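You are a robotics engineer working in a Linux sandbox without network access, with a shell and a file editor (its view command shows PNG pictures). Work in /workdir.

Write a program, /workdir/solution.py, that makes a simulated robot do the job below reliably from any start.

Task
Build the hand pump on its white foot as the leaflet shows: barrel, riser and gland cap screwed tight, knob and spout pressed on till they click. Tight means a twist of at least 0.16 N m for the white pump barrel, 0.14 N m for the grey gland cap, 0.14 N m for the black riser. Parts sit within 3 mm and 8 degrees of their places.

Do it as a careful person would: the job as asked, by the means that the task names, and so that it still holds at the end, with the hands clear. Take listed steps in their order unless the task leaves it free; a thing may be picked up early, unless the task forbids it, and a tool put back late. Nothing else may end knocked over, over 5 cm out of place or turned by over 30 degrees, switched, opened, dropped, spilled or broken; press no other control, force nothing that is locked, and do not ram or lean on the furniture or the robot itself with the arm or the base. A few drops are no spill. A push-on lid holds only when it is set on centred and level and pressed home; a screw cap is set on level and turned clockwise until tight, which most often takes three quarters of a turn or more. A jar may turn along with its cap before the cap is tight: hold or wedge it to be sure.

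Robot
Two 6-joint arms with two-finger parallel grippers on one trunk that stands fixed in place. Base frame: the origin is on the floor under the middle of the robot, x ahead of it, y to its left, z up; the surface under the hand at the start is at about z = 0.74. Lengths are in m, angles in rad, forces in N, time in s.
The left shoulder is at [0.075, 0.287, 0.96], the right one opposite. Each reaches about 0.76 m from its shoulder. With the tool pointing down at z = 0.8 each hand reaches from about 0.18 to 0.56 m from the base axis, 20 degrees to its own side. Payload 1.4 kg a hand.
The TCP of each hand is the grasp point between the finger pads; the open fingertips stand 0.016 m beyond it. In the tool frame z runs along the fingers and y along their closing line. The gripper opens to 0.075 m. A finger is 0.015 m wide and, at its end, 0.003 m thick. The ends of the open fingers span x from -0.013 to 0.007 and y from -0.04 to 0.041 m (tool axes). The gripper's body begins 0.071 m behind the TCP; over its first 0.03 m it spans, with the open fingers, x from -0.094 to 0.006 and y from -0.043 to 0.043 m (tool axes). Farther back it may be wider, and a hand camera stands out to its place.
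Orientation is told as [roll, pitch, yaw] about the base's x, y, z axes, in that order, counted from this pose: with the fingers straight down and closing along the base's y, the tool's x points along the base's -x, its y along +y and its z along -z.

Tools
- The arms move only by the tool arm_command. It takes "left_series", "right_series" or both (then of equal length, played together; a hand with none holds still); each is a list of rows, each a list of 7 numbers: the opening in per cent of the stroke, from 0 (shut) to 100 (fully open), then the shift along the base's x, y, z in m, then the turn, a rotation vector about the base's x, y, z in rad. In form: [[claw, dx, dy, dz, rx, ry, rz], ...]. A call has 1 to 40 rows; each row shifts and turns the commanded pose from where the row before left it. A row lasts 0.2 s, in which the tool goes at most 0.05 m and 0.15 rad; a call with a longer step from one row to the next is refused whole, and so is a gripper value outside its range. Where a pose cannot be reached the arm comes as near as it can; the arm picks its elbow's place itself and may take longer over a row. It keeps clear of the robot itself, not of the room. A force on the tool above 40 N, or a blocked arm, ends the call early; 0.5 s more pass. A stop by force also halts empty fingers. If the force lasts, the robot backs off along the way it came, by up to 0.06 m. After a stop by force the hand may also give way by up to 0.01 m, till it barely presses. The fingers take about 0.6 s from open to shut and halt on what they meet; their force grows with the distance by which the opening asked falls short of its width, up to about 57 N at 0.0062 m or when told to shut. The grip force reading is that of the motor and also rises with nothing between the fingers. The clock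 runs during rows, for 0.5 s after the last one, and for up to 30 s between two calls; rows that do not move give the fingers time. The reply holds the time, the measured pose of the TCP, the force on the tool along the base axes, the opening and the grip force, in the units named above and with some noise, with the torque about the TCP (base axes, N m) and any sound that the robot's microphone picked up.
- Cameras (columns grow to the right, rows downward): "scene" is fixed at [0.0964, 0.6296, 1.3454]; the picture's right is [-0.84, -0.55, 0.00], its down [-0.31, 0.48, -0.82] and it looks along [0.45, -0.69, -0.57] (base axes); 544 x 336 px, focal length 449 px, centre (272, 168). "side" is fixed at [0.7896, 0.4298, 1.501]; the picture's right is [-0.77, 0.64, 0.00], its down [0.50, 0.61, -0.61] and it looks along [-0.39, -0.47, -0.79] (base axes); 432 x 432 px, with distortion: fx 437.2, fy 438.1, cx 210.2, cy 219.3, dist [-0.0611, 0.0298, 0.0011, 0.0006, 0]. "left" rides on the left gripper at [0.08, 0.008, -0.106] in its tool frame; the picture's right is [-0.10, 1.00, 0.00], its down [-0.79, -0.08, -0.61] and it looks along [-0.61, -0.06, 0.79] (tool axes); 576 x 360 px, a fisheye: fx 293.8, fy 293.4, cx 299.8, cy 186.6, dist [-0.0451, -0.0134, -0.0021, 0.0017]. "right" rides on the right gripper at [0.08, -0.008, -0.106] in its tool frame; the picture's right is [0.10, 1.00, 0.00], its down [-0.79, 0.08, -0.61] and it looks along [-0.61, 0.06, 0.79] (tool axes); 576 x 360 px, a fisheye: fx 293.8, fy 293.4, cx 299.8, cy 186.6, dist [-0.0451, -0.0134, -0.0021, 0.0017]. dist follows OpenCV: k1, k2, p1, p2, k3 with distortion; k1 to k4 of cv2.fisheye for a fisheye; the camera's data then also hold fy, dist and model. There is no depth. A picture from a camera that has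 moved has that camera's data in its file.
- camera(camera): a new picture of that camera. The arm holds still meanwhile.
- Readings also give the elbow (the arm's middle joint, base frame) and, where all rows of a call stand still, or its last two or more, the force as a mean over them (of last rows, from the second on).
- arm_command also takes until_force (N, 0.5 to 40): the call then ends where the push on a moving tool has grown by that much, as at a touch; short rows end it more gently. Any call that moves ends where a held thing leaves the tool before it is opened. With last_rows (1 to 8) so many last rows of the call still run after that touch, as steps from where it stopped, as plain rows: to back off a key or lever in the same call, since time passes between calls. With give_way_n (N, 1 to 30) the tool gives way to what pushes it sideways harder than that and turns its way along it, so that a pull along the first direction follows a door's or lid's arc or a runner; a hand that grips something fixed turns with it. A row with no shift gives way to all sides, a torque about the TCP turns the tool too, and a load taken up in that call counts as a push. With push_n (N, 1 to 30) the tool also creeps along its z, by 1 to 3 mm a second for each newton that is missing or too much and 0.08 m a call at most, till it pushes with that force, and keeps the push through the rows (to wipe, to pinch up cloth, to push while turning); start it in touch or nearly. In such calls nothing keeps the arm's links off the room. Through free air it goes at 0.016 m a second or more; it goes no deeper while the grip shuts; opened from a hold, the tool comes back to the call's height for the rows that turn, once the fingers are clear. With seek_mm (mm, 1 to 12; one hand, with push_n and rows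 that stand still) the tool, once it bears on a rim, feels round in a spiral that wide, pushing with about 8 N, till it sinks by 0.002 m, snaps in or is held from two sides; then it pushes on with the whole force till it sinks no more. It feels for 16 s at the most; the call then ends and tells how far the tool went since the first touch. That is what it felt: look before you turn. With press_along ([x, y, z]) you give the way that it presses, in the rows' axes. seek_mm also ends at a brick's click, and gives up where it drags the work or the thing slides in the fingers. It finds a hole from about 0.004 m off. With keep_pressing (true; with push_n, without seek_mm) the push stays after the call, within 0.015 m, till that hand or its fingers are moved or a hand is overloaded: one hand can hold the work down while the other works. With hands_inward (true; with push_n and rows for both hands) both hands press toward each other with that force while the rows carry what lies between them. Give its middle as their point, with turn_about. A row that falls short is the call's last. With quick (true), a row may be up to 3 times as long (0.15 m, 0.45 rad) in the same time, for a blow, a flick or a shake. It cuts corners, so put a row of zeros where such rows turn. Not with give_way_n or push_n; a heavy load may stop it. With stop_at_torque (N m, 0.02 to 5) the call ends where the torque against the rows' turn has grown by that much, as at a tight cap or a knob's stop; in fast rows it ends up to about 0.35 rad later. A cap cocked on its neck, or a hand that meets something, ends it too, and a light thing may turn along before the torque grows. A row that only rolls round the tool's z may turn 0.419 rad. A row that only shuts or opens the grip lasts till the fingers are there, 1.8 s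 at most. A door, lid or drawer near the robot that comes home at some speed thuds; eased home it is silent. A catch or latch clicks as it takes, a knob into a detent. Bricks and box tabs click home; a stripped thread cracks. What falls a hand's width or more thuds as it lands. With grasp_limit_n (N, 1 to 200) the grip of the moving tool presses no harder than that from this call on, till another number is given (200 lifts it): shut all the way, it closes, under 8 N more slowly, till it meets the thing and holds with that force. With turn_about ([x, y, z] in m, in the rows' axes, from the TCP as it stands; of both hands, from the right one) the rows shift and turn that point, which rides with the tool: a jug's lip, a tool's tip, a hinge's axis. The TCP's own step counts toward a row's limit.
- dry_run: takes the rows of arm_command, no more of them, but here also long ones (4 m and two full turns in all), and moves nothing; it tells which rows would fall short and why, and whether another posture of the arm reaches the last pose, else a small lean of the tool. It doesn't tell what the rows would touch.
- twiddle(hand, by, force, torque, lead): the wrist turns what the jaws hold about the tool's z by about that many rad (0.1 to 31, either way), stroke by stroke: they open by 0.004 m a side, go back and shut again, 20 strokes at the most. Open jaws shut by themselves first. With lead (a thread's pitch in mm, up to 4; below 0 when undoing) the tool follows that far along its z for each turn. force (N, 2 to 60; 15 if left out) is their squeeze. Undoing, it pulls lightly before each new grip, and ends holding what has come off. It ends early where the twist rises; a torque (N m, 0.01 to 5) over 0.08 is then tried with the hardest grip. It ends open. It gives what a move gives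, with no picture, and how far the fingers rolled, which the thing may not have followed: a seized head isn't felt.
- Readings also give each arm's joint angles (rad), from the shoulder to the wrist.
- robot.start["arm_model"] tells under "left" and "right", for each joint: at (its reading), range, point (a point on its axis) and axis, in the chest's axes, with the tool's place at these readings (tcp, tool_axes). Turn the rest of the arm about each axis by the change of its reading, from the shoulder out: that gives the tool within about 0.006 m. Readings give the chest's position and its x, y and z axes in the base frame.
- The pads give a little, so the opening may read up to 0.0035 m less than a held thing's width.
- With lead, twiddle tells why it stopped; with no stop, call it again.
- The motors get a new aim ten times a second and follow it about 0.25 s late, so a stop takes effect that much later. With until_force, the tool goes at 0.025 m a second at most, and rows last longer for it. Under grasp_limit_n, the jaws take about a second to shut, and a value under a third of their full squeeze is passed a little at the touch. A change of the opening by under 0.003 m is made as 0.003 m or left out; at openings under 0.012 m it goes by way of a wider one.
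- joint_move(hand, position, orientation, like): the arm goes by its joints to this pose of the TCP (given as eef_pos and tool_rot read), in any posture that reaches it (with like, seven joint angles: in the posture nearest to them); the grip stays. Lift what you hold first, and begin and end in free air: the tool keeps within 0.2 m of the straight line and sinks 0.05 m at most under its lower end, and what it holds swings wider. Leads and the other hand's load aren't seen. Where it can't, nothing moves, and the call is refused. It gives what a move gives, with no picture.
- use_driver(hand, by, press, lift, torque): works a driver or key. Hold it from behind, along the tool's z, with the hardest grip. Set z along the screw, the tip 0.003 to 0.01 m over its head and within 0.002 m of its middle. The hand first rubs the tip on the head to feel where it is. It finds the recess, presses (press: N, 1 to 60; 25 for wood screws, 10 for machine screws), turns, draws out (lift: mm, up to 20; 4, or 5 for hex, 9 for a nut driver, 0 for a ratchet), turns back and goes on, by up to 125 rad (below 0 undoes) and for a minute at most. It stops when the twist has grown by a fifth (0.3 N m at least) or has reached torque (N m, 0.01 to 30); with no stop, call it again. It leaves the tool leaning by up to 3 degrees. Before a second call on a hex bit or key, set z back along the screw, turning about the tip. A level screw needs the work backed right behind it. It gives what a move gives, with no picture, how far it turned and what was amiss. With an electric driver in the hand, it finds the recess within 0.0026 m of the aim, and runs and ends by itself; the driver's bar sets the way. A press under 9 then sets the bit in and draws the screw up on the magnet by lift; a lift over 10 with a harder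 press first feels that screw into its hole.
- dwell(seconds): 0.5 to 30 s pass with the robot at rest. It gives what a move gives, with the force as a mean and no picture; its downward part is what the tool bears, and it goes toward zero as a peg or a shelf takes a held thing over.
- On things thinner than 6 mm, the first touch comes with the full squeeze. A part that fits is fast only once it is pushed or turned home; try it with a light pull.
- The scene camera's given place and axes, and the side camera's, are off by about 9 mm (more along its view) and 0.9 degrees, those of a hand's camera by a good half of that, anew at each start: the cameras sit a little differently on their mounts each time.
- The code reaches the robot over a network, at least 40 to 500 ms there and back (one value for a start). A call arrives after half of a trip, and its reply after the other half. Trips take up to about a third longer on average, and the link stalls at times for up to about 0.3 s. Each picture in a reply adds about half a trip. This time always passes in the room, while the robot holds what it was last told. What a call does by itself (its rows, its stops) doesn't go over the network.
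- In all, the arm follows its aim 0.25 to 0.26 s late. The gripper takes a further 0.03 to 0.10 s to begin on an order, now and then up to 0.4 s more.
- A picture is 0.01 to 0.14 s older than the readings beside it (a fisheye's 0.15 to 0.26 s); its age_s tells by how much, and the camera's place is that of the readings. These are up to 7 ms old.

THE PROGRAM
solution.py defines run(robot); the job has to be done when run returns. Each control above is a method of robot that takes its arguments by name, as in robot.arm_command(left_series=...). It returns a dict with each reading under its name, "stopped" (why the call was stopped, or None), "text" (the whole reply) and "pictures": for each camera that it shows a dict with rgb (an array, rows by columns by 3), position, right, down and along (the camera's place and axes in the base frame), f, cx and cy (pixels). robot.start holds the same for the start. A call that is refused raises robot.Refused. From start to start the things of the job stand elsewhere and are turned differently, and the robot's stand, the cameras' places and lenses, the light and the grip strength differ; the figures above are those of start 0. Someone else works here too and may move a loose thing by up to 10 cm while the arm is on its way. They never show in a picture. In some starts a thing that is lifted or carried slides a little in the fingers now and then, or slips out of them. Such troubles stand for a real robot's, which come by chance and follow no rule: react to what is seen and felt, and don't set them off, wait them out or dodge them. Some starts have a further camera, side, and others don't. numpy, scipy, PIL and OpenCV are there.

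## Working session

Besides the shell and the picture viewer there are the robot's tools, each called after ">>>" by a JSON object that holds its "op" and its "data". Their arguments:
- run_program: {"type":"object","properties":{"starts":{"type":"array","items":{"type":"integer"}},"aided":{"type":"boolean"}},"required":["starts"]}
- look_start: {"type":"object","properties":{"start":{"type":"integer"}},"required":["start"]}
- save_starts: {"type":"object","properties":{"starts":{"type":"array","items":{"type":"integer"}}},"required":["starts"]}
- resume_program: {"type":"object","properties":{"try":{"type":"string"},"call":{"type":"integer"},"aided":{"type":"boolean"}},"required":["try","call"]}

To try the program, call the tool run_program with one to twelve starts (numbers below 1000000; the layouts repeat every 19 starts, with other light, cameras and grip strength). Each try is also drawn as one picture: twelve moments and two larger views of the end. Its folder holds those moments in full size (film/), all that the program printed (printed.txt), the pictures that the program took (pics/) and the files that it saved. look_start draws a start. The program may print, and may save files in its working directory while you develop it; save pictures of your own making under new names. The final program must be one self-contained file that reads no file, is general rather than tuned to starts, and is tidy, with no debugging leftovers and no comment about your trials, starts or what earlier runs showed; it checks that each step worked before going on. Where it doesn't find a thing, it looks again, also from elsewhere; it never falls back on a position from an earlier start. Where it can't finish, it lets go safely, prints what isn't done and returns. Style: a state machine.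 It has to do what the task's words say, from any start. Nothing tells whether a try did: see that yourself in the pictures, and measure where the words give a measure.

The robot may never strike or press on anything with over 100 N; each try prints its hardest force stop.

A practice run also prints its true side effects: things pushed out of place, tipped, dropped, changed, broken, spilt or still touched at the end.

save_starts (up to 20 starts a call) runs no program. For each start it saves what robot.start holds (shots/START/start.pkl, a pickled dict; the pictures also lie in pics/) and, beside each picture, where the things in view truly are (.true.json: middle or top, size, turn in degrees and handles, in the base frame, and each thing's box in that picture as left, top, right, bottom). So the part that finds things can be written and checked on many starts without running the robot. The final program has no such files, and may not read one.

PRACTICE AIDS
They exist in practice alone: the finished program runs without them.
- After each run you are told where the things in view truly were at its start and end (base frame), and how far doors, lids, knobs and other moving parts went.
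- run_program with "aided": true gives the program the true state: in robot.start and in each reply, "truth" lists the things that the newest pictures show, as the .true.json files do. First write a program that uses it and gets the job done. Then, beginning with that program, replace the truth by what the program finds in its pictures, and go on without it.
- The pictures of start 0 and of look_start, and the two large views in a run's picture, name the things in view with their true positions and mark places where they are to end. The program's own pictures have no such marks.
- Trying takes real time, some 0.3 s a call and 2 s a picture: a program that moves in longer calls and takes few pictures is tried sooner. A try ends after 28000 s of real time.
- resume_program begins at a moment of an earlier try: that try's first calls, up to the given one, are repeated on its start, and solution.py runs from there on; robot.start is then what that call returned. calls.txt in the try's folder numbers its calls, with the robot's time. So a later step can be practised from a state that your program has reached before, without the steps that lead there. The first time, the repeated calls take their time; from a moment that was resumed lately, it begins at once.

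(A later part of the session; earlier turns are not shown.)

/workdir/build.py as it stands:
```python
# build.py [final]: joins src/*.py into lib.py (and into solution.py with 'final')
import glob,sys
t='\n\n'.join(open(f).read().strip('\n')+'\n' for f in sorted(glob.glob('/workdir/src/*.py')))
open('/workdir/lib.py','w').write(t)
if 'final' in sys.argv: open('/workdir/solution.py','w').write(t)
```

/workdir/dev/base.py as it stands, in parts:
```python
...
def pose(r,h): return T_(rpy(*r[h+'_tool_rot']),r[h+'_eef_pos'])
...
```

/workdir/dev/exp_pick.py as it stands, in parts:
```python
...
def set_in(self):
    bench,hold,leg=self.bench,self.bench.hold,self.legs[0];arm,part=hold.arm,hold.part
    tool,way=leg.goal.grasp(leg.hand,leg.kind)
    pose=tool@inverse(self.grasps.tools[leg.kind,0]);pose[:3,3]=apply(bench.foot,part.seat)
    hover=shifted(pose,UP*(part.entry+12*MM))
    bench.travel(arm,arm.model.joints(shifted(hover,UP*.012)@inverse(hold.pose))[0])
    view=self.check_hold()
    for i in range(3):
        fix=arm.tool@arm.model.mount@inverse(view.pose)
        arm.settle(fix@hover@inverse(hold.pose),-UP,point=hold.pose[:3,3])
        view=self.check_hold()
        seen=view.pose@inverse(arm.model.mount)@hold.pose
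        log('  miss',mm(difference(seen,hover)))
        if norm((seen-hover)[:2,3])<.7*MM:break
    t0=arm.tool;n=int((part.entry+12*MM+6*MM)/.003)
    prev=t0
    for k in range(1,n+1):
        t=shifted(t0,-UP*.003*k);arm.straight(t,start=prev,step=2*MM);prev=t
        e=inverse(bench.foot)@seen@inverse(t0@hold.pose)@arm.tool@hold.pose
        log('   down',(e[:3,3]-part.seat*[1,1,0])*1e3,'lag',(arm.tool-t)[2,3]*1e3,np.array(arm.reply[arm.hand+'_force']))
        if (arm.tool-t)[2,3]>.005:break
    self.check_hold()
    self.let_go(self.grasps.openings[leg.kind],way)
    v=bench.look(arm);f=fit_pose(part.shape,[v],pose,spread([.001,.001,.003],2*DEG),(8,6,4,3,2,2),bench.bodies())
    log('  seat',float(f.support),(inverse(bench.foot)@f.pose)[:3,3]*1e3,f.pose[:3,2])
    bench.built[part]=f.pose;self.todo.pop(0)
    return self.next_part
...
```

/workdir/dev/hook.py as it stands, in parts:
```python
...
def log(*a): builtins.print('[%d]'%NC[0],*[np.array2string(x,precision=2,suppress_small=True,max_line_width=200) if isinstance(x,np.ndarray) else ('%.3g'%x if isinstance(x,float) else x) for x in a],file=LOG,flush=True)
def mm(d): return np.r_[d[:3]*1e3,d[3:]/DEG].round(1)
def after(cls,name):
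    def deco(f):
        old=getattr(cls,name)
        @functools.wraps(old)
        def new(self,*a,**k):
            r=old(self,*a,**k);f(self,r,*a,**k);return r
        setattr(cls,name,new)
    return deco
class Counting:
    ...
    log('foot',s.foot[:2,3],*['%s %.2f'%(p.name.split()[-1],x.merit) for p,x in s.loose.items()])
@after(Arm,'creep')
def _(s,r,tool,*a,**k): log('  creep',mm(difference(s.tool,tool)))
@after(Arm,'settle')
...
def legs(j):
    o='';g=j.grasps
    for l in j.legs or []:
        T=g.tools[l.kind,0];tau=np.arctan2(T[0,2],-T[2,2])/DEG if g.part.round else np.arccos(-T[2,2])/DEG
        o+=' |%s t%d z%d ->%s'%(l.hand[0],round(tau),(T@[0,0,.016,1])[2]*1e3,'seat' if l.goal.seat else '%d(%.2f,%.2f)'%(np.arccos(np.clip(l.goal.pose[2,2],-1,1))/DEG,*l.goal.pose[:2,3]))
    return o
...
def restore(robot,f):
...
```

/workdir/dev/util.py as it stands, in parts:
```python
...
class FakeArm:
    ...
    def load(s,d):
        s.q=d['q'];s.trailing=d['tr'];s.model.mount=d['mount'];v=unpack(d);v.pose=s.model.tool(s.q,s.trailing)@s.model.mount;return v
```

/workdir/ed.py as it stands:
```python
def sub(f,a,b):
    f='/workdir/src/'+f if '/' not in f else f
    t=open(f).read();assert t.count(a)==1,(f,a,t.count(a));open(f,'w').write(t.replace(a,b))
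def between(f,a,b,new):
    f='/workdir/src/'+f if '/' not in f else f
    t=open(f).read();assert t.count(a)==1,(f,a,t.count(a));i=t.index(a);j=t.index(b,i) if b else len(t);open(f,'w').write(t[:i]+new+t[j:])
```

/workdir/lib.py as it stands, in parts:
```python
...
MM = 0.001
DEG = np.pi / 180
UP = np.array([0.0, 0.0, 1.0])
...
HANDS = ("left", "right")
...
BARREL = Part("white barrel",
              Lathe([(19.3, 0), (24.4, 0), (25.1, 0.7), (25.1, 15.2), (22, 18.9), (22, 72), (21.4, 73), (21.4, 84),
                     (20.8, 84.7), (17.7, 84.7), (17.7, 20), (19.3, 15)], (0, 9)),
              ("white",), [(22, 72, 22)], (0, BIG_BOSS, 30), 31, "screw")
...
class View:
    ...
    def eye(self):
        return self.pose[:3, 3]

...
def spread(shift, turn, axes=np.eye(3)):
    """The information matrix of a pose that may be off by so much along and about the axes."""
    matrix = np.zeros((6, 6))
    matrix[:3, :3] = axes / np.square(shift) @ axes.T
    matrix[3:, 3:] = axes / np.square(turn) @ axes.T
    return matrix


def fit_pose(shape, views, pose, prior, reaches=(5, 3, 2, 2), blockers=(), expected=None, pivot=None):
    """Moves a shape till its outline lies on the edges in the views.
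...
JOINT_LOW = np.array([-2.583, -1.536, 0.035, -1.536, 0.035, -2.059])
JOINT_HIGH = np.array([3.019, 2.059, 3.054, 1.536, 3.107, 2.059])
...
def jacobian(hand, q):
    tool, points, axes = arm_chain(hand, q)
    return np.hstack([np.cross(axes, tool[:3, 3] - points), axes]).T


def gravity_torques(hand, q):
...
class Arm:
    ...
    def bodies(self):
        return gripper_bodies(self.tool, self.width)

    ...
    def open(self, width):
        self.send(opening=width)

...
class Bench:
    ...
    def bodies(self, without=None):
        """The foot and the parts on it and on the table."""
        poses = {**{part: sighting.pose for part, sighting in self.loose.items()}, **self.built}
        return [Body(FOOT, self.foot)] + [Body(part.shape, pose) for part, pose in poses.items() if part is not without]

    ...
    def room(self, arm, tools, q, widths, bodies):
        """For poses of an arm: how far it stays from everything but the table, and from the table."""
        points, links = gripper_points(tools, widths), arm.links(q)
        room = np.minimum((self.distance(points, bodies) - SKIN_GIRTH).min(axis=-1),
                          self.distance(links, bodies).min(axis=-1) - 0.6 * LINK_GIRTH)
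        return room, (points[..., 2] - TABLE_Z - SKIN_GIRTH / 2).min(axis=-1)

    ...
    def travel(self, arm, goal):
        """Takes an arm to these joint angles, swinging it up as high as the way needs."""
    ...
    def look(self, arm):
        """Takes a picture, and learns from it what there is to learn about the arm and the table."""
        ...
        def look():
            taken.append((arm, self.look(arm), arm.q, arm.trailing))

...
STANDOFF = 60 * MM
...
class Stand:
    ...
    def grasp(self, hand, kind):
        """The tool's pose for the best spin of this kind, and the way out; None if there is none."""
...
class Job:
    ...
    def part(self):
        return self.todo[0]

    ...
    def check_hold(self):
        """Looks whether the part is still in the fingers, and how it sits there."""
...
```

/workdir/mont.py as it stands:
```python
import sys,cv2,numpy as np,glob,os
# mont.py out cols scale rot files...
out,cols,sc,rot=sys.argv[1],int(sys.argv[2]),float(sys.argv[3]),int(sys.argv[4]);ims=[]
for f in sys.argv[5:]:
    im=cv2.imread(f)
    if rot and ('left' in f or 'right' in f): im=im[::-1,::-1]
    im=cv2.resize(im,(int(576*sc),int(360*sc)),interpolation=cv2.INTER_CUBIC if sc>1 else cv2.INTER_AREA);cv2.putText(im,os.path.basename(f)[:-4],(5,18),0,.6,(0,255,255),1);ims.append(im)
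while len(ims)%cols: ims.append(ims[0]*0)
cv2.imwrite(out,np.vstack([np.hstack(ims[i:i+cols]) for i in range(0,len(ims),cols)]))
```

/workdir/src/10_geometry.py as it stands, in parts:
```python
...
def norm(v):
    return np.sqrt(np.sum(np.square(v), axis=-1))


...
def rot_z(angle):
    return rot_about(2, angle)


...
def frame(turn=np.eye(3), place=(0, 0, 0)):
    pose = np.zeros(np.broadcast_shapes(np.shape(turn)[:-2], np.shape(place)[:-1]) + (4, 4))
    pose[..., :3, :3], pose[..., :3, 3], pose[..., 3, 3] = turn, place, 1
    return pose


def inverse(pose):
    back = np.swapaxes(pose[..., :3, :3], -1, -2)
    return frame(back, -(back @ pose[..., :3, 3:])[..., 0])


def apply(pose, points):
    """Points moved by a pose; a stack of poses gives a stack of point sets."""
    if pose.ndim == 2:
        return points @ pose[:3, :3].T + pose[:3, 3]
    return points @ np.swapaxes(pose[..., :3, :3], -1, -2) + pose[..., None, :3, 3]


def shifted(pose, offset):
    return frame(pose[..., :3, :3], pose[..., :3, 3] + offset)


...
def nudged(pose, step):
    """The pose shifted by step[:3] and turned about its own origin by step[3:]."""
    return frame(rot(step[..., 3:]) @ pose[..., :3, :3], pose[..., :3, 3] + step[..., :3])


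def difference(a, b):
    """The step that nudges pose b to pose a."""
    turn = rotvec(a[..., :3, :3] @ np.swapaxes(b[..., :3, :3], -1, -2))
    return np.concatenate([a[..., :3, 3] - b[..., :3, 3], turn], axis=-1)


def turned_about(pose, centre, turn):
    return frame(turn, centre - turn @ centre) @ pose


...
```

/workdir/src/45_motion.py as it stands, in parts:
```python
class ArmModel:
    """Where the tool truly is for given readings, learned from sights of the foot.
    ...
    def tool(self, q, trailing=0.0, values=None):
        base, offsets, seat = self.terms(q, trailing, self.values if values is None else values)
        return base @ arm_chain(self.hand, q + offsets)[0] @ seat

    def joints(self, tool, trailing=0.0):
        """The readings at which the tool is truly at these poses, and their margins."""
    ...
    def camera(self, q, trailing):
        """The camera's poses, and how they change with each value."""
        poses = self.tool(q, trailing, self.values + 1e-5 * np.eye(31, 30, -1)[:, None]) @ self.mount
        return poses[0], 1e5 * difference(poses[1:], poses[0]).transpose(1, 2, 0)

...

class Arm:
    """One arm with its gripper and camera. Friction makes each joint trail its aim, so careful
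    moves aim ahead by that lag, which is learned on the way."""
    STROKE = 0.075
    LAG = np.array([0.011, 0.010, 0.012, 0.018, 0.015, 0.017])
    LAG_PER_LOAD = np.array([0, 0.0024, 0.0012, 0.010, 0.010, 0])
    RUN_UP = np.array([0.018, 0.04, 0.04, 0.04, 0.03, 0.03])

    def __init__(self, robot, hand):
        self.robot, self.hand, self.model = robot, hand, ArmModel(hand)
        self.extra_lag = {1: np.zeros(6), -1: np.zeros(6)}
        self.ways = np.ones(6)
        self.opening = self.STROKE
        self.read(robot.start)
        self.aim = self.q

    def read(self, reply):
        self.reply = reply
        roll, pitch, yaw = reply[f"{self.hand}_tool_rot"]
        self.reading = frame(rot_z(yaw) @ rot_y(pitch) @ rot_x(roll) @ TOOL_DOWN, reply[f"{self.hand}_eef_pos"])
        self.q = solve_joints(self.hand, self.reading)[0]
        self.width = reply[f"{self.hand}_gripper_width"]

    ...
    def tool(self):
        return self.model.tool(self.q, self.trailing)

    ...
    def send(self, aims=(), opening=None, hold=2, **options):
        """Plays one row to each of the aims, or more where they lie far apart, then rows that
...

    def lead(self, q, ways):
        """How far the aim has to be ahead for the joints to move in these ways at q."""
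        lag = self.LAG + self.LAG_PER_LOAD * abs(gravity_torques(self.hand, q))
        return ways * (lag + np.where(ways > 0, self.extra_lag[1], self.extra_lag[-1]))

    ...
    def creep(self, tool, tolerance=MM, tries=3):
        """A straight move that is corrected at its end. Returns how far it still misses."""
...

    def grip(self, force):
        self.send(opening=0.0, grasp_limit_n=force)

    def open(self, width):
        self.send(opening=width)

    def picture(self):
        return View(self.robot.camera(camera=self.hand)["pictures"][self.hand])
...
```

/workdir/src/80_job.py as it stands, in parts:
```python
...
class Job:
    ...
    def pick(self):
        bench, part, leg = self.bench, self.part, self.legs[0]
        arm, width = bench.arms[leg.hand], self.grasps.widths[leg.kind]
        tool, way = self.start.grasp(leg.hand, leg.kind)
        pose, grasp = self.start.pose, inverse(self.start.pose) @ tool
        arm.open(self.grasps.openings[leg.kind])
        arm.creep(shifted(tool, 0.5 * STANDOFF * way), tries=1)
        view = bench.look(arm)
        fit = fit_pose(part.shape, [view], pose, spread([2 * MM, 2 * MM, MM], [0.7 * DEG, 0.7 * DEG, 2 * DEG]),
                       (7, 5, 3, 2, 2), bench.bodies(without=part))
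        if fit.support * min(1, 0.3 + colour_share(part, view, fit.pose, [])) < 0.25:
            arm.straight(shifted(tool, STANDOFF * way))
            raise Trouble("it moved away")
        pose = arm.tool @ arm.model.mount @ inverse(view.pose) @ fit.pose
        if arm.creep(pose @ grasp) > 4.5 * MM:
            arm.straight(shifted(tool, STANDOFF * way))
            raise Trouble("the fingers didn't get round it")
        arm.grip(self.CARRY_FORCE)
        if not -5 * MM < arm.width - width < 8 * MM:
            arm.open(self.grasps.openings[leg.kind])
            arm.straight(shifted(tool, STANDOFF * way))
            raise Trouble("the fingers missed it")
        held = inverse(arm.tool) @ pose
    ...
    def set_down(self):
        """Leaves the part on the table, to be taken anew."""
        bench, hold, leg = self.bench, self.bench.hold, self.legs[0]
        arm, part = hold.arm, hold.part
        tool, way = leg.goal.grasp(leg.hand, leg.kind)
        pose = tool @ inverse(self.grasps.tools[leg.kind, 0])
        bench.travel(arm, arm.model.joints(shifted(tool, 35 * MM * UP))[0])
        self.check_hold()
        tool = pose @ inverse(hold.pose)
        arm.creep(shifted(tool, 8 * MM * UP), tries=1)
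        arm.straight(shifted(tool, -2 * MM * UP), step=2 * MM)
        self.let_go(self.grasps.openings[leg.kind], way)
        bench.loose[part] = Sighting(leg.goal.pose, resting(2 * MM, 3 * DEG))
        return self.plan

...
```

View /workdir/v/a.png

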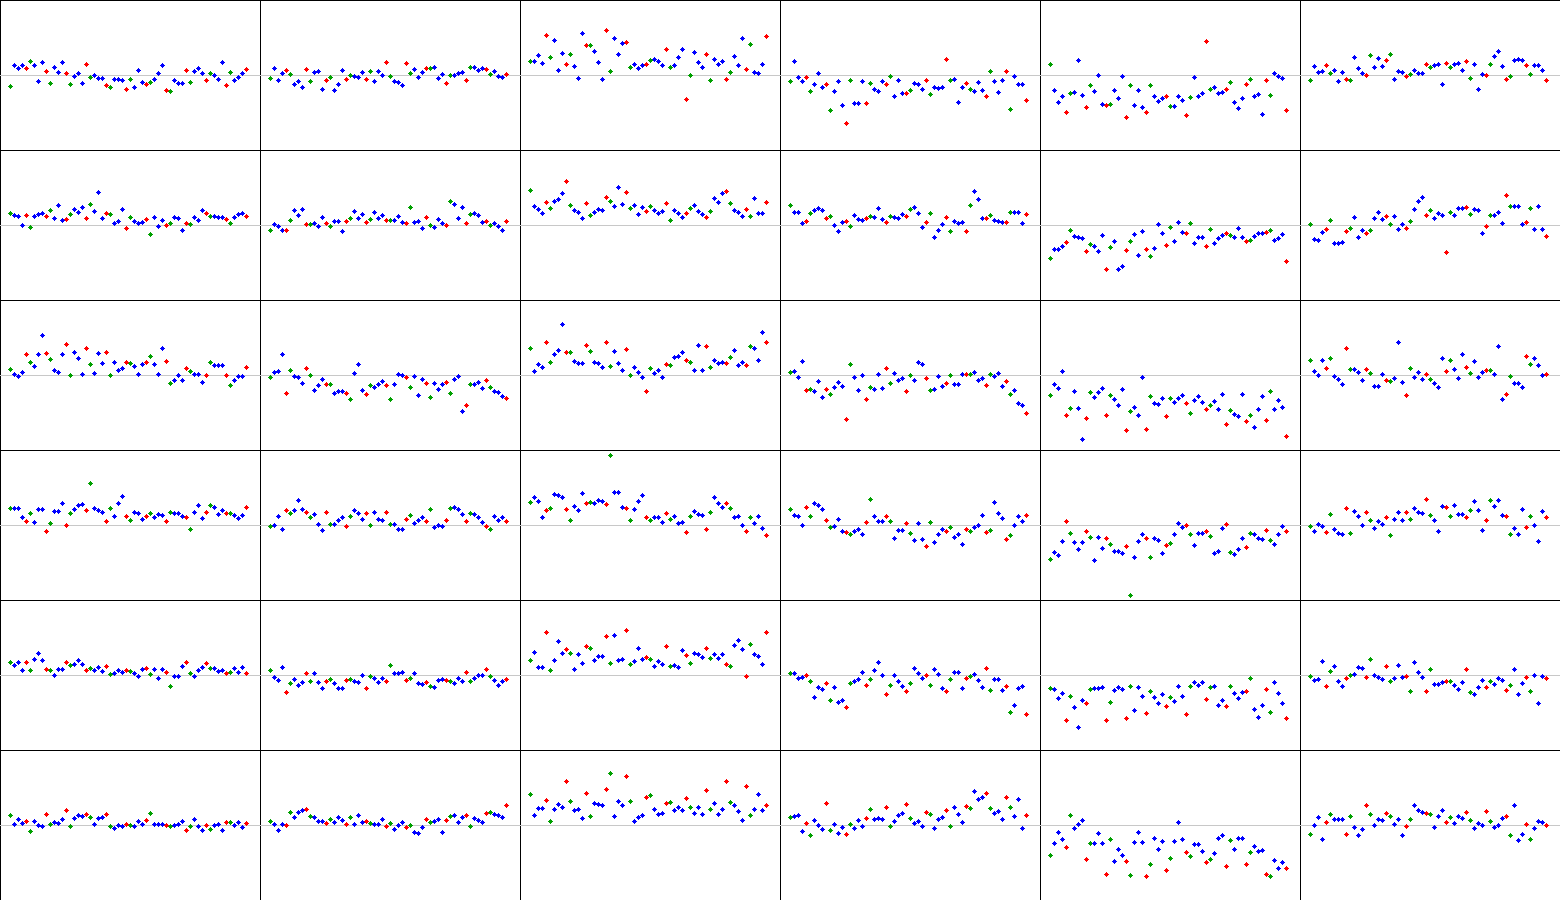

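```bash
cd /workdir/dev && cat > l3.py <<'E'
from util import *
DATA=[(h,[d for d in pickle.load(open(f'../runs/012_start{s}/d.pkl','rb')) if d[0]==h]) for s in (0,3,9) for h in HANDS]
def ev(ou=0.,L=.2,white=1.,dr=1.,sym=1):
    E=[];K=[]
    for h,D in DATA:
        x=np.r_[[.0075,.008,.0105,.0135,.012,.013],[0,.0017,.0013,.006,.004,0],[0,0,.0017,0,-.006,0],np.zeros(6)]
        W=np.array([.0013,.003,.004,.004,.0025,.0025])
        P=np.diag(np.r_[np.full(6,.002),[1e-6,.0004,1e-6,.002,1e-6,1e-6],[.001]*3+[.003]*3,W*ou+1e-9]**2)
        for i,(_,kind,q0,q,aim,ways,g) in enumerate(D):
            J=jacobian(h,q);H=np.hstack([np.diag(ways),np.diag(ways*abs(g)),np.linalg.inv(J),np.diag(ways) if sym else np.eye(6)])
            f=np.r_[np.ones(18),np.exp(-abs(q-q0)/L)];x=x*f;P=P*f*f[:,None]+np.diag(np.r_[np.zeros(12),(np.r_[[.00012]*3,[.0006]*3]*dr)**2,(W*ou)**2*(1-f[18:]**2)])
            r=aim-q-H@x;E.append(J@r);K.append(i%5 if i>=5 else -1)
            G=P@H.T@np.linalg.inv(H@P@H.T+np.diag((W*white)**2));x=x+G@r;P=P-G@H@P
    E=np.array(E);K=np.array(K)
    return np.r_[np.sqrt((E[K==-1]**2).mean(0))[:3],0,np.sqrt((E[K==1]**2).mean(0))[:3],0,np.sqrt((E[(K==2)|(K==3)]**2).mean(0))[:3]]*1e3
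for k in [dict(dr=0),dict(dr=1),dict(dr=2),dict(ou=.7,white=.7,L=.2),dict(ou=.7,white=.7,L=.05),dict(ou=.9,white=.4,L=.05),dict(ou=.7,white=.7,L=.05,sym=0),dict(ou=.7,white=.7,L=.2,sym=0)]: print(k,ev(**k).round(2))
E
python l3.py
```

```text
{'dr': 0} [0.74 0.98 1.   0.   0.81 0.84 1.17 0.   0.94 0.77 1.25]
{'dr': 1} [0.75 0.97 1.02 0.   0.8  0.77 1.08 0.   0.88 0.7  1.16]
{'dr': 2} [0.74 0.96 1.05 0.   0.78 0.73 1.07 0.   0.82 0.66 1.13]
{'ou': 0.7, 'white': 0.7, 'L': 0.2} [0.75 0.98 1.03 0.   1.02 0.75 1.3  0.   0.77 0.68 1.03]
{'ou': 0.7, 'white': 0.7, 'L': 0.05} [0.74 0.97 1.03 0.   0.91 0.78 1.17 0.   0.79 0.68 1.06]
{'ou': 0.9, 'white': 0.4, 'L': 0.05} [0.74 0.96 1.04 0.   1.03 0.86 1.31 0.   0.79 0.7  1.09]
{'ou': 0.7, 'white': 0.7, 'L': 0.05, 'sym': 0} [0.74 1.   1.05 0.   0.76 0.74 1.09 0.   0.78 0.6  1.07]
{'ou': 0.7, 'white': 0.7, 'L': 0.2, 'sym': 0} [0.74 1.   1.05 0.   0.8  0.76 1.16 0.   0.78 0.61 1.06]
```

```bash
cd /workdir
python - <<'E'
from ed import *
f='45_motion.py'
between(f,'class Arm:','    def read(self','''class Lag:
    """Friction makes each joint trail its aim, the more so under load. This Kalman filter learns by
    how much, along with the sag and drift of the commanded pose."""
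    SCATTER = np.diag(np.array([0.0013, 0.003, 0.004, 0.004, 0.0025, 0.0025]) ** 2)
    DRIFT = np.diag(np.concatenate([np.zeros(12), np.repeat([0.2 * MM, 0.001], 3)]) ** 2)

    def __init__(self, hand):
        self.hand = hand
        self.values = np.array([7.5, 8, 10.5, 13.5, 12, 13, 0, 1.7, 1.3, 6, 4, 0, 0, 0, 1.7, 0, -6, 0]) / 1000
        self.doubt = np.diag((np.array([2, 2, 2, 2, 2, 2, 0, 0.4, 0, 2, 0, 0, 1, 1, 1, 3, 3, 3]) / 1000) ** 2)

    def terms(self, q, ways):
        slopes = jacobian(self.hand, q)
        return np.hstack([np.diag(ways), np.diag(ways * abs(gravity_torques(self.hand, q))),
                          np.linalg.solve(slopes.T @ slopes + 1e-5 * np.eye(6), slopes.T)])

    def lead(self, q, ways):
        """How far the aim has to be ahead for the joints to move in these ways at q."""
        return self.terms(q, ways) @ self.values

    def loosen(self, steps):
        self.doubt = self.doubt + steps * self.DRIFT

    def learn(self, q, ways, lead):
        self.loosen(1)
        terms = self.terms(q, ways)
        miss, expected = lead - terms @ self.values, terms @ self.doubt @ terms.T + self.SCATTER
        surprise = max(1.0, miss @ np.linalg.solve(expected, miss) / 15)
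        gain = self.doubt @ terms.T @ np.linalg.inv(expected + (surprise ** 2 - 1) * self.SCATTER)
        self.values = self.values + gain @ miss
        self.doubt = self.doubt - gain @ terms @ self.doubt


class Arm:
    """One arm with its gripper and camera. Its joints are springs, so it presses by aiming past."""
    STROKE = 0.075
    STIFFNESS = np.array([80, 80, 80, 10, 10, 10])

    def __init__(self, robot, hand):
        self.robot, self.hand, self.model, self.lag = robot, hand, ArmModel(hand), Lag(hand)
        self.ways = np.ones(6)
        self.opening = self.STROKE
        self.read(robot.start)
        self.aim = self.q

''')
sub(f,'''                self.aim = self.q
                return False''','''                self.aim = self.q
                self.lag.loosen(400)
                return False''')
between(f,'    def lead(self, q, ways):\n        """How far the aim has to be ahead for the joints to move in these ways at q."""\n        lag =','    def grip(self','''    def follow(self, path, wrench=None, free=True, **options):
        """Takes the joints along a path, aiming ahead by their lag and by what it takes to bear on
        the work with a wrench: a force and a torque about the TCP. A joint turns round only for a
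        move that counts. Moves through free air teach the lag."""
        aims, furthest = [], self.q
        for q in path:
            self.ways = np.where((q - furthest) * self.ways < -0.002, -self.ways, self.ways)
            furthest = np.where((q - furthest) * self.ways > 0, q, furthest)
            push = 0 if wrench is None else wrench @ jacobian(self.hand, q) / self.STIFFNESS
            aims.append(np.clip(q + push + self.lag.lead(q, self.ways), JOINT_LOW + 0.004, JOINT_HIGH - 0.004))
        done = self.send(aims, **options)
        if done and free and wrench is None:
            self.lag.learn(self.q, self.ways, self.aim - self.q)
        return done

    def run(self, path, **options):
        """A quick move through these joint angles, eased at its end."""
        last = path[-1] - (path[-2] if len(path) > 1 else self.q)
        ease = min(1.0, 0.1 / (abs(last).max() + 1e-9))
        return self.follow([*path[:-1], *(path[-1] - last * ease * share for share in (0.8, 0.35, 0.1, 0))], **options)

    def glide(self, tools, **options):
        """A slow move with a row to each of the true tool poses."""
        return self.follow(self.model.joints(np.array(tools), -self.ways)[0], **options)

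    def straight(self, tool, start=None, step=4 * MM, **options):
        """A slow, straight move. Returns by how much the TCP misses its end."""
        start = self.tool if start is None else start
        way = difference(tool, start)
        count = int(max(norm(way[:3]), 0.1 * norm(way[3:])) / step) + 1
        self.glide(nudged(start, way * np.linspace(0, 1, count + 1)[1:, None]), **options)
        return norm(self.tool[:3, 3] - tool[:3, 3])

    def settle(self, tool, onward, point=(0, 0, 0), tolerance=0.8 * MM, tries=4):
        """Brings a point of the tool to its place by a short run-up in the onward direction, again
        and again while friction leaves it off to a side."""
        point, allowance = np.array(point), np.zeros(3)
        for _ in range(tries):
            self.glide([shifted(tool, allowance - onward * back * MM) for back in (6, 11, 11, 8, 5, 3, 1.5, 0)])
            miss = apply(self.tool, point) - apply(tool, point)
            if norm(miss - onward * (miss @ onward)) < tolerance and abs(miss @ onward) < 2 * MM:
                break
            allowance -= 0.35 * miss
            tolerance += 0.15 * MM

''')
sub(f,'''        self.send(opening=0.0, grasp_limit_n=force)
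''','''        self.send(opening=0.0, grasp_limit_n=force)
        self.lag.loosen(10)
''')
sub(f,'''        self.send(opening=width)
''','''        self.send(opening=width)
        self.lag.loosen(10)
''')
f='80_job.py'
sub(f,'arm.creep(shifted(tool, 0.5 * STANDOFF * way), tries=1)','arm.straight(shifted(tool, 0.5 * STANDOFF * way))')
sub(f,'arm.creep(pose @ grasp) > 4.5 * MM','arm.straight(pose @ grasp) > 5 * MM')
sub(f,'arm.creep(shifted(tool, 8 * MM * UP), tries=1)','arm.straight(shifted(tool, 8 * MM * UP))')
sub(f,'step=2 * MM)\n        self.let_go','step=2 * MM, free=False)\n        self.let_go')
sub('/workdir/dev/hook.py',"@after(Arm,'creep')\ndef _(s,r,tool,*a,**k): log('  creep',","@after(Arm,'straight')\ndef _(s,r,tool,*a,**k):\n    if 'start' not in k: log('  straight',")
sub('/workdir/dev/exp_pick.py','start=prev,step=2*MM)','start=prev,step=2*MM,free=False)')
E
python build.py; cp dev/exp_pick.py solution.py
```

```text
(no output)
```

>>> {"op": "run_program", "data": {"starts": [0]}}

```text
start 0: the program ran to its end; ended at 377 s after 166 calls; force stops 0; side effects: pump barrel is still touched; picture: runs/013_start0/film.png
truly, at the start (base frame, m): green strainer middle [0.4, 0.004, 0.751], turned -174.0 degrees; red inlet valve middle [0.641, -0.006, 0.751], turned 86.0 degrees; yellow outlet valve middle [0.353, -0.081, 0.751], turned 117.0 degrees; pump plunger middle [0.505, 0.302, 0.782], turned 104.0 degrees; white pump barrel middle [0.611, 0.179, 0.764], turned 178.0 degrees; black riser middle [0.603, 0.107, 0.757], turned 15.0 degrees; grey gland cap middle [0.37, 0.091, 0.749], turned 141.0 degrees; blue pump knob middle [0.383, 0.243, 0.753], turned 179.0 degrees; swivel spout middle [0.399, -0.29, 0.748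], turned 17.0 degrees; black dust cap middle [0.405, -0.365, 0.75], turned -90.0 degrees; round charger middle [0.485, -0.37, 0.757], turned -90.0 degrees; red blade fuse middle [0.385, -0.447, 0.754], turned -90.0 degrees; battery voltmeter middle [0.56, -0.37, 0.754], turned -90.0 degrees; blue blade fuse middle [0.385, -0.495, 0.754], turned -90.0 degrees
truly, at the end (base frame, m): green strainer middle [0.49, 0.07, 0.781], turned 145.0 degrees; red inlet valve middle [0.49, 0.07, 0.79], turned 139.0 degrees; yellow outlet valve middle [0.49, -0.016, 0.782], turned 149.0 degrees; pump plunger middle [0.505, 0.302, 0.782], turned 104.0 degrees; white pump barrel middle [0.6, 0.181, 0.798], turned 177.0 degrees; black riser middle [0.603, 0.107, 0.757], turned 15.0 degrees; grey gland cap middle [0.37, 0.091, 0.749], turned 141.0 degrees; blue pump knob middle [0.383, 0.243, 0.753], turned 179.0 degrees; swivel spout middle [0.399, -0.29, 0.748], turned 17.0 degrees; leaflet middle [0.791, 0.027, 0.873], turned -92.0 degrees; red blade fuse middle [0.385, -0.447, 0.754], turned -90.0 degrees; black dust cap middle [0.405, -0.365, 0.75], turned -90.0 degrees; blue blade fuse middle [0.385, -0.495, 0.754], turned -90.0 degrees; round charger middle [0.485, -0.37, 0.757], turned -90.0 degrees; orange blade fuse middle [0.385, -0.543, 0.754], turned -90.0 degrees; battery voltmeter middle [0.56, -0.37, 0.754], turned -90.0 degrees
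```

```bash
cd /workdir; cat runs/013_start0/log.txt
```

```text
[0] SURVEY green strainer 
[59] foot [0.47 0.03] strainer 0.75 valve 0.81 valve 0.79 knob 0.82 barrel 0.79 plunger 0.69 cap 0.71 riser 0.58 spout 0.47
[59] NEXT_PART green strainer 
[59] LOCATE green strainer 
[59] PLAN green strainer 
[59] APPROACH green strainer  |l t10 z14 ->seat
[62] PICK green strainer 
[64]   straight [-3.3 -1.8 -0.5  0.4 -0.3 -0.4]
[66]   straight [-2.1  2.4 -2.3  0.4  0.6 -0.1]
[67]   grip 28 28.5 27
[68]   straight [ 0.9  1.6 -3.7  0.3  0.4 -0.1]
[69]   hold 0.71 [-0.8 -0.3  1.1  0.1 -0.2 -0. ] foot True
[69] SET_IN green strainer 
[71]   hold 0.597 [ 0.5 -0.  -0.7 -0.   1.1  0. ] foot True
[73]   settle [ 0.2 -0.3  1.7 -0.   0.1 -0.1]
[74]   hold 0.6 [ 0.1 -0.1 -0.1 -0.   0.   0. ] foot True
[74]   miss [ 1.   0.7  1.8  0.1 -0.1  0.1]
[78]   settle [-1.2 -2.3 -0.9  0.1  0.1 -0.3]
[79]   hold 0.581 [ 0.   0.  -0.   0.1 -0.1 -0. ] foot True
[79]   miss [-1.1 -1.7 -0.7 -0.1  0.3 -0.2]
[83]   settle [-0.7  0.1 -0.3 -0.1 -0.1 -0.1]
[84]   hold 0.59 [ 0.1 -0.  -0.1 -0.2 -0.   0. ] foot True
[84]   miss [-0.7 -0.1 -0.4 -0.1 -0.4 -0.2]
[85]    down [-0.01 -0.46 54.26] lag 1.66 [-0.3 -1.1  1.2]
[86]    down [ 0.39 -0.42 51.36] lag 1.76 [ 0.2 -0.8  0.6]
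[87]    down [ 0.57 -0.5  48.66] lag 2.06 [ 0.2 -0.1  1.4]
[88]    down [-1.26  0.63 42.85] lag -0.728 [-0.3 -0.1  0.8]
[89]    down [-0.82  0.54 41.43] lag 0.847 [-0.5  0.   1.7]
[90]    down [ 0.77 -0.18 39.97] lag 2.37 [-0.7 -1.5  1.1]
[91]    down [ 0.6  -0.29 36.18] lag 1.59 [0.5 0.2 4.6]
[92]    down [ 0.6  -0.28 36.08] lag 4.49 [-0.7 -1.   6.2]
[93]    down [ 0.61 -0.51 35.87] lag 7.27 [-0.1 -0.3  7.2]
[94]   hold 0.619 [-0.1 -0.1  0.2  0.3  0.  -0.1] foot True
[96]   straight [ 1.   0.7 -2.6  0.2  0.3  0. ]
[97]   seat 0.778 [ 1.08 41.61 29.9 ] [-0.02 -0.02  1.  ]
[97] NEXT_PART red inlet valve 
[97] LOCATE red inlet valve 
[97] PLAN red inlet valve 
[97] APPROACH red inlet valve  |r t50 z17 ->seat
[100] PICK red inlet valve 
[102]   straight [-1.5 -0.4 -1.8  0.2 -0.2  0. ]
[104]   straight [-1.  -0.6 -1.  -0.1  0.5 -0.3]
[105]   grip 28 23.8 26.1
[106]   straight [-3.2  1.7 -6.2 -0.4  0.7  0.1]
[107]   hold 0.81 [-0.1  0.3  0.2 -0.2  1.3  0.5] foot True
[107] SET_IN red inlet valve 
[109]   hold 0.783 [-0.2  0.   0.1 -0.1 -0.5  0.2] foot True
[112]   settle [-0.5  0.5 -0.5 -0.3  0.5  0.3]
[113]   hold 0.783 [-0.1 -0.   0.1 -0.1 -0.1  0.1] foot True
[113]   miss [ 0.3  0.4 -0.6 -0.3  0.6  0.2]
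[114]    down [-0.24 -0.25 59.  ] lag -1.33 [ 0.6 -0.1  1.4]
[115]    down [-1.09 -1.17 55.33] lag -1.98 [-1.1 -0.5  0.9]
[116]    down [-1.26 -1.06 52.74] lag -1.6 [ 4.6  2.3 -1.2]
[117]    down [ 0.74 -0.05 50.97] lag -0.397 [-1.1 -0.4  1.2]
[118]    down [ 0.33 -0.43 47.35] lag -1.02 [-0.5  0.5  1.8]
[119]    down [-0.15 -0.06 42.74] lag -2.66 [0.4 1.  1. ]
[120]    down [ 0.07  0.08 41.34] lag -1.07 [-0.4  0.4  1.9]
[121]    down [-0.24  0.29 41.05] lag 1.61 [ 0.2 -1.   4.7]
[122]    down [ 1.52  1.22 41.29] lag 4.86 [-4.6 -2.1  2.6]
[123]    down [ 1.19  1.04 40.55] lag 7.04 [ 0.8 -0.6  5.8]
[124]   hold 0.803 [-0. -0.  0.  0.  0. -0.] foot True
[126]   straight [-1.  -0.1 -3.7 -0.3  0.2 -0. ]
[127]   seat 0.827 [-0.07 39.95 38.2 ] [ 0.01 -0.01  1.  ]
[127] NEXT_PART yellow outlet valve 
[127] LOCATE yellow outlet valve 
[127] PLAN yellow outlet valve 
[127] APPROACH yellow outlet valve  |r t40 z17 ->seat
[129] PICK yellow outlet valve 
[131]   straight [-3.1  0.5 -1.1 -0.   0.5  0.2]
[133]   straight [-1.4 -0.  -1.1 -0.1  0.4  0.2]
[134]   grip 28 14.8 27.6
[135]   straight [-0.4 -0.4 -1.1 -0.2 -0.1  0.4]
[136]   hold 0.759 [-0.4  0.1  0.1 -0.1  0.1  0. ] foot True
[136] SET_IN yellow outlet valve 
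[138]   hold 0.769 [ 0.1 -0.  -0.1  0.   0.1 -0. ] foot True
[141]   settle [-0.  -0.4 -0.2  0.  -0.1 -0.1]
[142]   hold 0.777 [-0.1  0.   0.3  0.   0.1 -0. ] foot True
[142]   miss [ 0.3 -0.3 -0.3 -0.1 -0.1 -0.1]
[143]    down [ 0.41 -0.55 51.48] lag -1.2 [-0.4 -0.4  1.2]
[144]    down [ 0.07 -0.84 48.41] lag -1.28 [-0.4  0.4  1.3]
[145]    down [-0.22 -1.11 45.42] lag -1.24 [-2.4 -1.   1.3]
[146]    down [-0.35 -1.11 42.31] lag -1.35 [1.  0.4 1. ]
[147]    down [ 0.55 -0.52 40.8 ] lag 0.108 [-0.3  0.4  1.7]
[148]    down [ 0.37 -0.83 36.91] lag -0.773 [ 1.  -0.5  1.6]
[149]    down [ 0.32 -0.54 35.13] lag 0.427 [0.1 0.6 0.3]
[150]    down [ 1.09 -0.37 32.53] lag 0.839 [-5.3 -1.5  2.5]
[151]    down [ 0.87 -0.39 32.  ] lag 3.31 [-2.3 -0.8  5.3]
[152]    down [ 1.07 -0.38 31.8 ] lag 6.11 [-3.4 -1.7  7. ]
[153]   hold 0.791 [-0.  -0.3 -0.1  0.2 -0.4 -0.1] foot True
[155]   straight [ 1.2 -1.  -2.7 -0.2 -0.  -0.3]
[156]   seat 0.755 [  0.39 -45.16  30.68] [-0.01  0.01  1.  ]
[156] NEXT_PART white barrel 
[156] LOCATE white barrel 
[156] PLAN white barrel 
[156] APPROACH white barrel  |l t-40 z39 ->seat
[159] PICK white barrel 
[161]   straight [-3.2 -4.  -1.4  0.1  0.  -0.2]
[163]   straight [-0.4  0.6  0.6  0.   0.1 -0. ]
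[164]   grip 28 42.9 27.4
[165]   straight [-2.1  1.7 -9.4  0.4  1.2 -0. ]
[166]   hold 0.682 [-0.4 -1.3  2.4  0.7  1.1  0.4] foot False
[166] CHECKPOINT barrel 166
[166] cpu 33.4
```

```bash
cd /workdir
cat >> dev/hook.py <<'E'
LAGS=[]
_ll=Lag.learn
def ll(s,q,ways,lead): LAGS.append((s.hand,NC[0],q,ways,lead,CUR and CUR[0].bench.hold and CUR[0].bench.hold.part.name));_ll(s,q,ways,lead)
Lag.learn=ll;CUR=[]
_dr=drive
def drive(j,*a,**k): CUR[:]=[j];return _dr(j,*a,**k)
_sv=save
def save(j): _sv(j);pickle.dump(LAGS,open('lags.pkl','wb'))
E
cat > dev/exp2.py <<'E'
from hook import *
def felt(arm):
    t=arm.STIFFNESS*(arm.aim-arm.q-arm.lag.lead(arm.q,arm.ways));J=jacobian(arm.hand,arm.q)
    return np.linalg.solve(J.T,t)
def down(self,depth=6*MM):
    bench,hold,leg=self.bench,self.bench.hold,self.legs[0];arm,part=hold.arm,hold.part
    tool,way=leg.goal.grasp(leg.hand,leg.kind)
    pose=tool@inverse(self.grasps.tools[leg.kind,0]);pose[:3,3]=apply(bench.foot,part.seat)
    hover=shifted(pose,UP*(part.entry+12*MM))
    bench.travel(arm,arm.model.joints(shifted(hover,UP*.012)@inverse(hold.pose))[0])
    view=self.check_hold()
    for i in range(2):
        fix=arm.tool@arm.model.mount@inverse(view.pose)
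        arm.settle(fix@hover@inverse(hold.pose),-UP,point=hold.pose[:3,3])
        view=self.check_hold()
        seen=view.pose@inverse(arm.model.mount)@hold.pose
        log('  miss',mm(difference(seen,hover)))
        if norm((seen-hover)[:2,3])<1*MM:break
    t0=arm.tool;n=int((part.entry+12*MM+depth)/.004)
    prev=t0;W=inverse(bench.foot)@seen@inverse(t0@hold.pose)
    for k in range(1,n+1):
        t=shifted(t0,-UP*.004*k);arm.straight(t,start=prev,step=2*MM,free=False);prev=t
        e=W@arm.tool@hold.pose
        log('   down',(e[:3,3]-part.seat*[1,1,0])*1e3,'lag',(arm.tool-t)[2,3]*1e3,np.array(arm.reply[arm.hand+'_force']))
        if (arm.tool-t)[2,3]>.006:break
    return W,way
def span(bench,arm,tool,centre,width,part):
    A=np.arange(-180,181,5)*DEG;T=np.array([turned_about(tool,centre,rot_z(a)) for a in A]);q,m=arm.model.joints(T)
    r,ab=bench.room(arm,T,q,width,bench.bodies(without=part));ok=(m>.06)&(r>.004)&(ab>.004)
    lo=hi=36
    while lo>0 and ok[lo-1]:lo-=1
    while hi<72 and ok[hi+1]:hi+=1
    return A[lo],A[hi]
def turn(arm,tool,centre,a,b,**k):
    n=int(abs(a-b)/.07)+1
    return arm.glide([turned_about(tool,centre,rot_z(x)) for x in np.linspace(a,b,n+1)[1:]],**k)
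def state(arm,tool,centre,tag):
    d=arm.tool@inverse(tool);w=felt(arm);p=arm.tool[:3,3]
    F=np.array(arm.reply[arm.hand+'_force']);Tq=np.array(arm.reply[arm.hand+'_torque'])
    log('   ',tag,'ang %.0f'%(np.arctan2(d[1,0],d[0,0])/DEG),'axis',(apply(d,centre)-centre)*1e3,'F',w[:3],'Tz %.2f'%(w[5]+np.cross(p-centre,w[:3])[2]),'read %.2f'%(Tq[2]+np.cross(p-centre,F)[2]))
E
cat > solution.py <<'E'
import sys;sys.path.insert(0,'/workdir/dev')
from exp2 import *
def run(robot):
    j=restore(Counting(robot),'/workdir/runs/013_start0/barrel.ck');b=j.bench
    try:
        hold=b.hold;arm=hold.arm
        W,way=down(j)
        j.check_hold()
        tool=arm.tool;c=apply(tool@hold.pose,UP*.04);lo,hi=span(b,arm,tool,c,.058,BARREL);log('span',lo/DEG,hi/DEG)
        a=0;hi=min(hi,lo+90*DEG);push=np.array([0,0,-5,0,0,0.])
        for s in range(5):
            for x in np.linspace(a,lo,4)[1:]:
                turn(arm,tool,c,a,x,wrench=push);a=x;state(arm,tool,c,'turn')
            turn(arm,tool,c,a,a,free=False)
            arm.open(.058);b.hold=None
            turn(arm,tool,c,a,hi);a=hi
            v=b.look(arm);f=fit_pose(BARREL.shape,[v],frame(place=apply(b.foot,BARREL.seat)+UP*.005),spread([.001,.001,.004],2*DEG),(10,8,6,4,3,2,2),b.bodies())
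            log('  seat',float(f.support),(inverse(b.foot)@f.pose)[:3,3]*1e3,f.pose[:3,2])
            arm.grip(15)
    except Exception: log(traceback.format_exc())
    save(j)
E
```

```text
(no output)
```

>>> {"op": "resume_program", "data": {"try": "013_start0", "call": 166}}

```text
start 0: the program ran to its end; ended at 517 s after 65 calls; force stops 0; side effects: none; picture: runs/014_start0/film.png
truly, at the start (base frame, m): green strainer middle [0.4, 0.004, 0.751], turned -174.0 degrees; red inlet valve middle [0.641, -0.006, 0.751], turned 86.0 degrees; yellow outlet valve middle [0.353, -0.081, 0.751], turned 117.0 degrees; pump plunger middle [0.505, 0.302, 0.782], turned 104.0 degrees; white pump barrel middle [0.611, 0.179, 0.764], turned 178.0 degrees; black riser middle [0.603, 0.107, 0.757], turned 15.0 degrees; grey gland cap middle [0.37, 0.091, 0.749], turned 141.0 degrees; blue pump knob middle [0.383, 0.243, 0.753], turned 179.0 degrees; swivel spout middle [0.399, -0.29, 0.748], turned 17.0 degrees; black dust cap middle [0.405, -0.365, 0.75], turned -90.0 degrees; round charger middle [0.485, -0.37, 0.757], turned -90.0 degrees; red blade fuse middle [0.385, -0.447, 0.754], turned -90.0 degrees; battery voltmeter middle [0.56, -0.37, 0.754], turned -90.0 degrees; blue blade fuse middle [0.385, -0.495, 0.754], turned -90.0 degrees
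truly, at the end (base frame, m): green strainer middle [0.491, 0.069, 0.781], turned 146.0 degrees; red inlet valve middle [0.595, -0.017, 0.749], turned -124.0 degrees; yellow outlet valve middle [0.49, -0.016, 0.782], turned 149.0 degrees; pump plunger middle [0.505, 0.302, 0.782], turned 104.0 degrees; white pump barrel middle [0.409, 0.083, 0.764], turned -8.0 degrees; black riser middle [0.603, 0.107, 0.757], turned 15.0 degrees; grey gland cap middle [0.358, 0.096, 0.749], turned 136.0 degrees; blue pump knob middle [0.383, 0.243, 0.753], turned 179.0 degrees; swivel spout middle [0.399, -0.29, 0.748], turned 17.0 degrees; red blade fuse middle [0.385, -0.447, 0.754], turned -90.0 degrees; black dust cap middle [0.405, -0.365, 0.75], turned -90.0 degrees; blue blade fuse middle [0.385, -0.495, 0.754], turned -90.0 degrees; round charger middle [0.485, -0.37, 0.757], turned -90.0 degrees; orange blade fuse middle [0.385, -0.543, 0.754], turned -90.0 degrees; leaflet middle [0.791, 0.027, 0.873], turned -92.0 degrees; battery voltmeter middle [0.56, -0.37, 0.754], turned -90.0 degrees
```

```bash
cd /workdir; cat runs/014*/log.txt
```

```text
[168]   hold 0.721 [0.3 0.1 0.2 0.  0.5 0. ] foot False
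[172]   settle [-24.    6.6   0.1  -2.9  -8.5   0.1]
[173]   hold 0.705 [-0.  -0.   0.4  0.1 -1.1  0. ] foot True
[173]   miss [-16.5   4.2   0.   -2.2  -9.4   0.3]
[177]   settle [-25.6   5.1   1.7  -3.5  -9.6   0.2]
[178]   hold 0.315 [0. 0. 0. 0. 0. 0.] foot True
[178]   miss [-15.8   1.5   2.3  -3.6  -9.6   0. ]
[179]    down [-18.09   1.04  66.28] lag -4.9 [-0.3 -0.5 -1. ]
[180]    down [-16.3    0.64  65.08] lag -2.15 [ 6.4 -0.7 -1.1]
[181]    down [-18.92   1.36  58.46] lag -4.72 [-2.8  0.9  0.7]
[182]    down [-21.12   1.8   48.03] lag -11.1 [ 1.8 -0.7 -0.5]
[183]    down [-20.58   1.65  49.56] lag -5.6 [-2.6 -0.1  0.3]
[184]    down [-17.45   0.46  45.78] lag -5.43 [-3.   0.7 -0.6]
[185]    down [-18.62   1.34  41.25] lag -5.93 [-1.9  0.4 -0.7]
[186]    down [-19.64   0.73  35.28] lag -7.9 [ 2.3 -0.1 -0.8]
[187]    down [-18.77   0.55  30.41] lag -8.81 [ 1.   0.5 -0.6]
[188]    down [-19.78   0.61  28.54] lag -6.68 [2.3 0.1 1.4]
[189]    down [-18.59  -0.68  28.85] lag -2.42 [ 1.8 -1.   2.2]
[190]    down [-18.78  -1.32  28.7 ] lag 1.41 [-4.9 -0.8  3.5]
[191]   hold 0.281 [0. 0. 0. 0. 0. 0.] foot True
[191] span 0 50
[192]     turn ang -0 axis [ 1.1   1.03 -1.81] F [-8.09  0.92 -4.88] Tz 1.39 read 0.02
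[193]     turn ang -0 axis [ 0.52  0.75 -1.01] F [16.04 -2.58 -4.64] Tz -2.82 read -0.03
[194]     turn ang -0 axis [ 0.59  0.4  -0.7 ] F [-27.17   3.86  -5.36] Tz 4.74 read 0.00
[198]   seat 0.112 [ 2.96 39.72 32.58] [-0.07  0.01  1.  ]
[199]   grip 15 0 7.4
[200]     turn ang 34 axis [ -7.17   9.95 -21.3 ] F [ 2.25  0.18 -1.  ] Tz -0.52 read 0.09
[201]     turn ang 17 axis [ -2.    11.79 -21.45] F [ 1.93  0.35 -0.71] Tz -0.40 read 0.08
[202]     turn ang -1 axis [  2.62   9.58 -22.11] F [ 6.05 -1.3  -0.27] Tz -1.13 read 0.11
[206]   seat 0.164 [ 6.85 43.71 36.2 ] [-0.12 -0.05  0.99]
[207]   grip 15 0 39.9
[208]     turn ang 33 axis [ -7.31   9.27 -21.74] F [-1.49  0.34 -0.22] Tz 0.25 read 0.04
[209]     turn ang 17 axis [ -0.69  10.91 -21.59] F [-0.45  0.53 -0.18] Tz 0.01 read 0.09
[210]     turn ang -1 axis [  1.97   8.35 -21.54] F [-39.49   6.29  -0.69] Tz 6.66 read 0.10
[214]   seat 0.147 [ 7.32 43.18 31.15] [-0.1  -0.05  0.99]
[215]   grip 15 0 42.7
[216]     turn ang 34 axis [ -8.67   7.68 -22.49] F [1.94 0.83 0.3 ] Tz -0.50 read 0.04
[217]     turn ang 16 axis [ -2.89  10.03 -22.5 ] F [ 0.77  0.97 -0.02] Tz -0.17 read 0.09
[218]     turn ang -1 axis [  2.14   7.02 -23.  ] F [-20.06   3.44   0.22] Tz 3.32 read 0.14
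[222]   seat 0.143 [ 6.92 40.72 41.16] [-0.08  0.02  1.  ]
[223]   grip 15 0 43.8
[224]     turn ang 34 axis [ -8.92   8.42 -22.62] F [3.59 0.46 0.11] Tz -0.82 read 0.08
[225]     turn ang 16 axis [ -2.    11.16 -21.83] F [-8.45  1.17  0.13] Tz 1.62 read 0.06
[226]     turn ang -1 axis [  2.35   8.21 -23.01] F [-11.62   1.62   0.19] Tz 1.89 read 0.08
[230]   seat 0.167 [ 8.09 44.36 30.95] [-0.11 -0.06  0.99]
[231]   grip 15 0 34.2
[231] cpu 3.07
```

```bash
cd /workdir/dev && python - <<'E'
from util import *
for h,n,q,w,lead,held in pickle.load(open('../runs/014_start0/lags.pkl','rb'))[:9]:
    print(h,n,q.round(2),w,(lead*1e3).round(),gravity_torques(h,q).round(1),np.linalg.svd(jacobian(h,q))[1][-1].round(4))
E
python ../mont.py ../v/a.png 3 0.8 1 ../runs/014_start0/pics/{002,007,025}_left.png 2>/dev/null || ls ../runs/014_start0/pics
```

```text
left 167 [0.24 1.36 0.38 1.4  0.99 0.84] [-1.  1. -1.  1. -1.  1.] [  -7.   95. -193.  128.  -21.   11.] [ 0.  13.4  5.1  0.   0.2 -0. ] 0.0137
left 169 [0.24 1.38 0.36 1.41 0.98 0.85] [ 1.  1. -1. -1. -1.  1.] [  4.  23. -25. 126.  -6.   7.] [ 0.  13.4  5.1  0.   0.3 -0. ] 0.0117
left 170 [0.24 1.38 0.3  1.44 1.   0.85] [ 1.  1. -1. -1.  1.  1.] [ 9. -0. 30. 92.  8.  6.] [ 0.  13.4  5.1  0.   0.2  0. ] 0.0062
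left 171 [0.24 1.39 0.24 1.47 1.   0.85] [ 1.  1. -1. -1. -1.  1.] [  9. -23.  79.  64. -15.   9.] [ 0.  13.5  5.   0.   0.2  0. ] 0.0
left 172 [0.25 1.17 0.69 1.49 0.99 0.86] [ 1.  1.  1. -1. -1.  1.] [  7.   8.  15.  40. -11.   5.] [ 0.  12.7  4.8 -0.2  0.2  0. ] 0.0451
left 174 [0.23 1.38 0.31 1.42 0.97 0.82] [-1.  1. -1. -1. -1. -1.] [  6.  50. -35. 110.  -8.   5.] [ 0.  13.5  5.1  0.   0.3  0. ] 0.0075
left 175 [0.24 1.4  0.27 1.45 0.98 0.83] [ 1.  1. -1. -1.  1.  1.] [ 8. 12. 10. 84.  7. 14.] [ 0.  13.5  5.   0.   0.3  0. ] 0.0033
left 176 [0.25 1.39 0.25 1.46 0.98 0.84] [ 1.  1. -1. -1. -1.  1.] [  8.  13.   8.  74. -16.  12.] [ 0.  13.5  5.   0.   0.3  0. ] 0.0013
left 177 [0.25 1.17 0.7  1.49 0.97 0.84] [ 1.  1.  1. -1. -1.  1.] [ 7. 22.  8. 47. -7.  7.] [ 0.  12.7  4.8 -0.2  0.3  0. ] 0.0458
200_left.json
200_left.png
202_left.json
202_left.png
208_left.json
208_left.png
213_left.json
213_left.png
227_left.json
227_left.png
235_left.json
235_left.png
244_left.json
244_left.png
252_left.json
252_left.png
261_left.json
261_left.png
270_left.json
270_left.png
```

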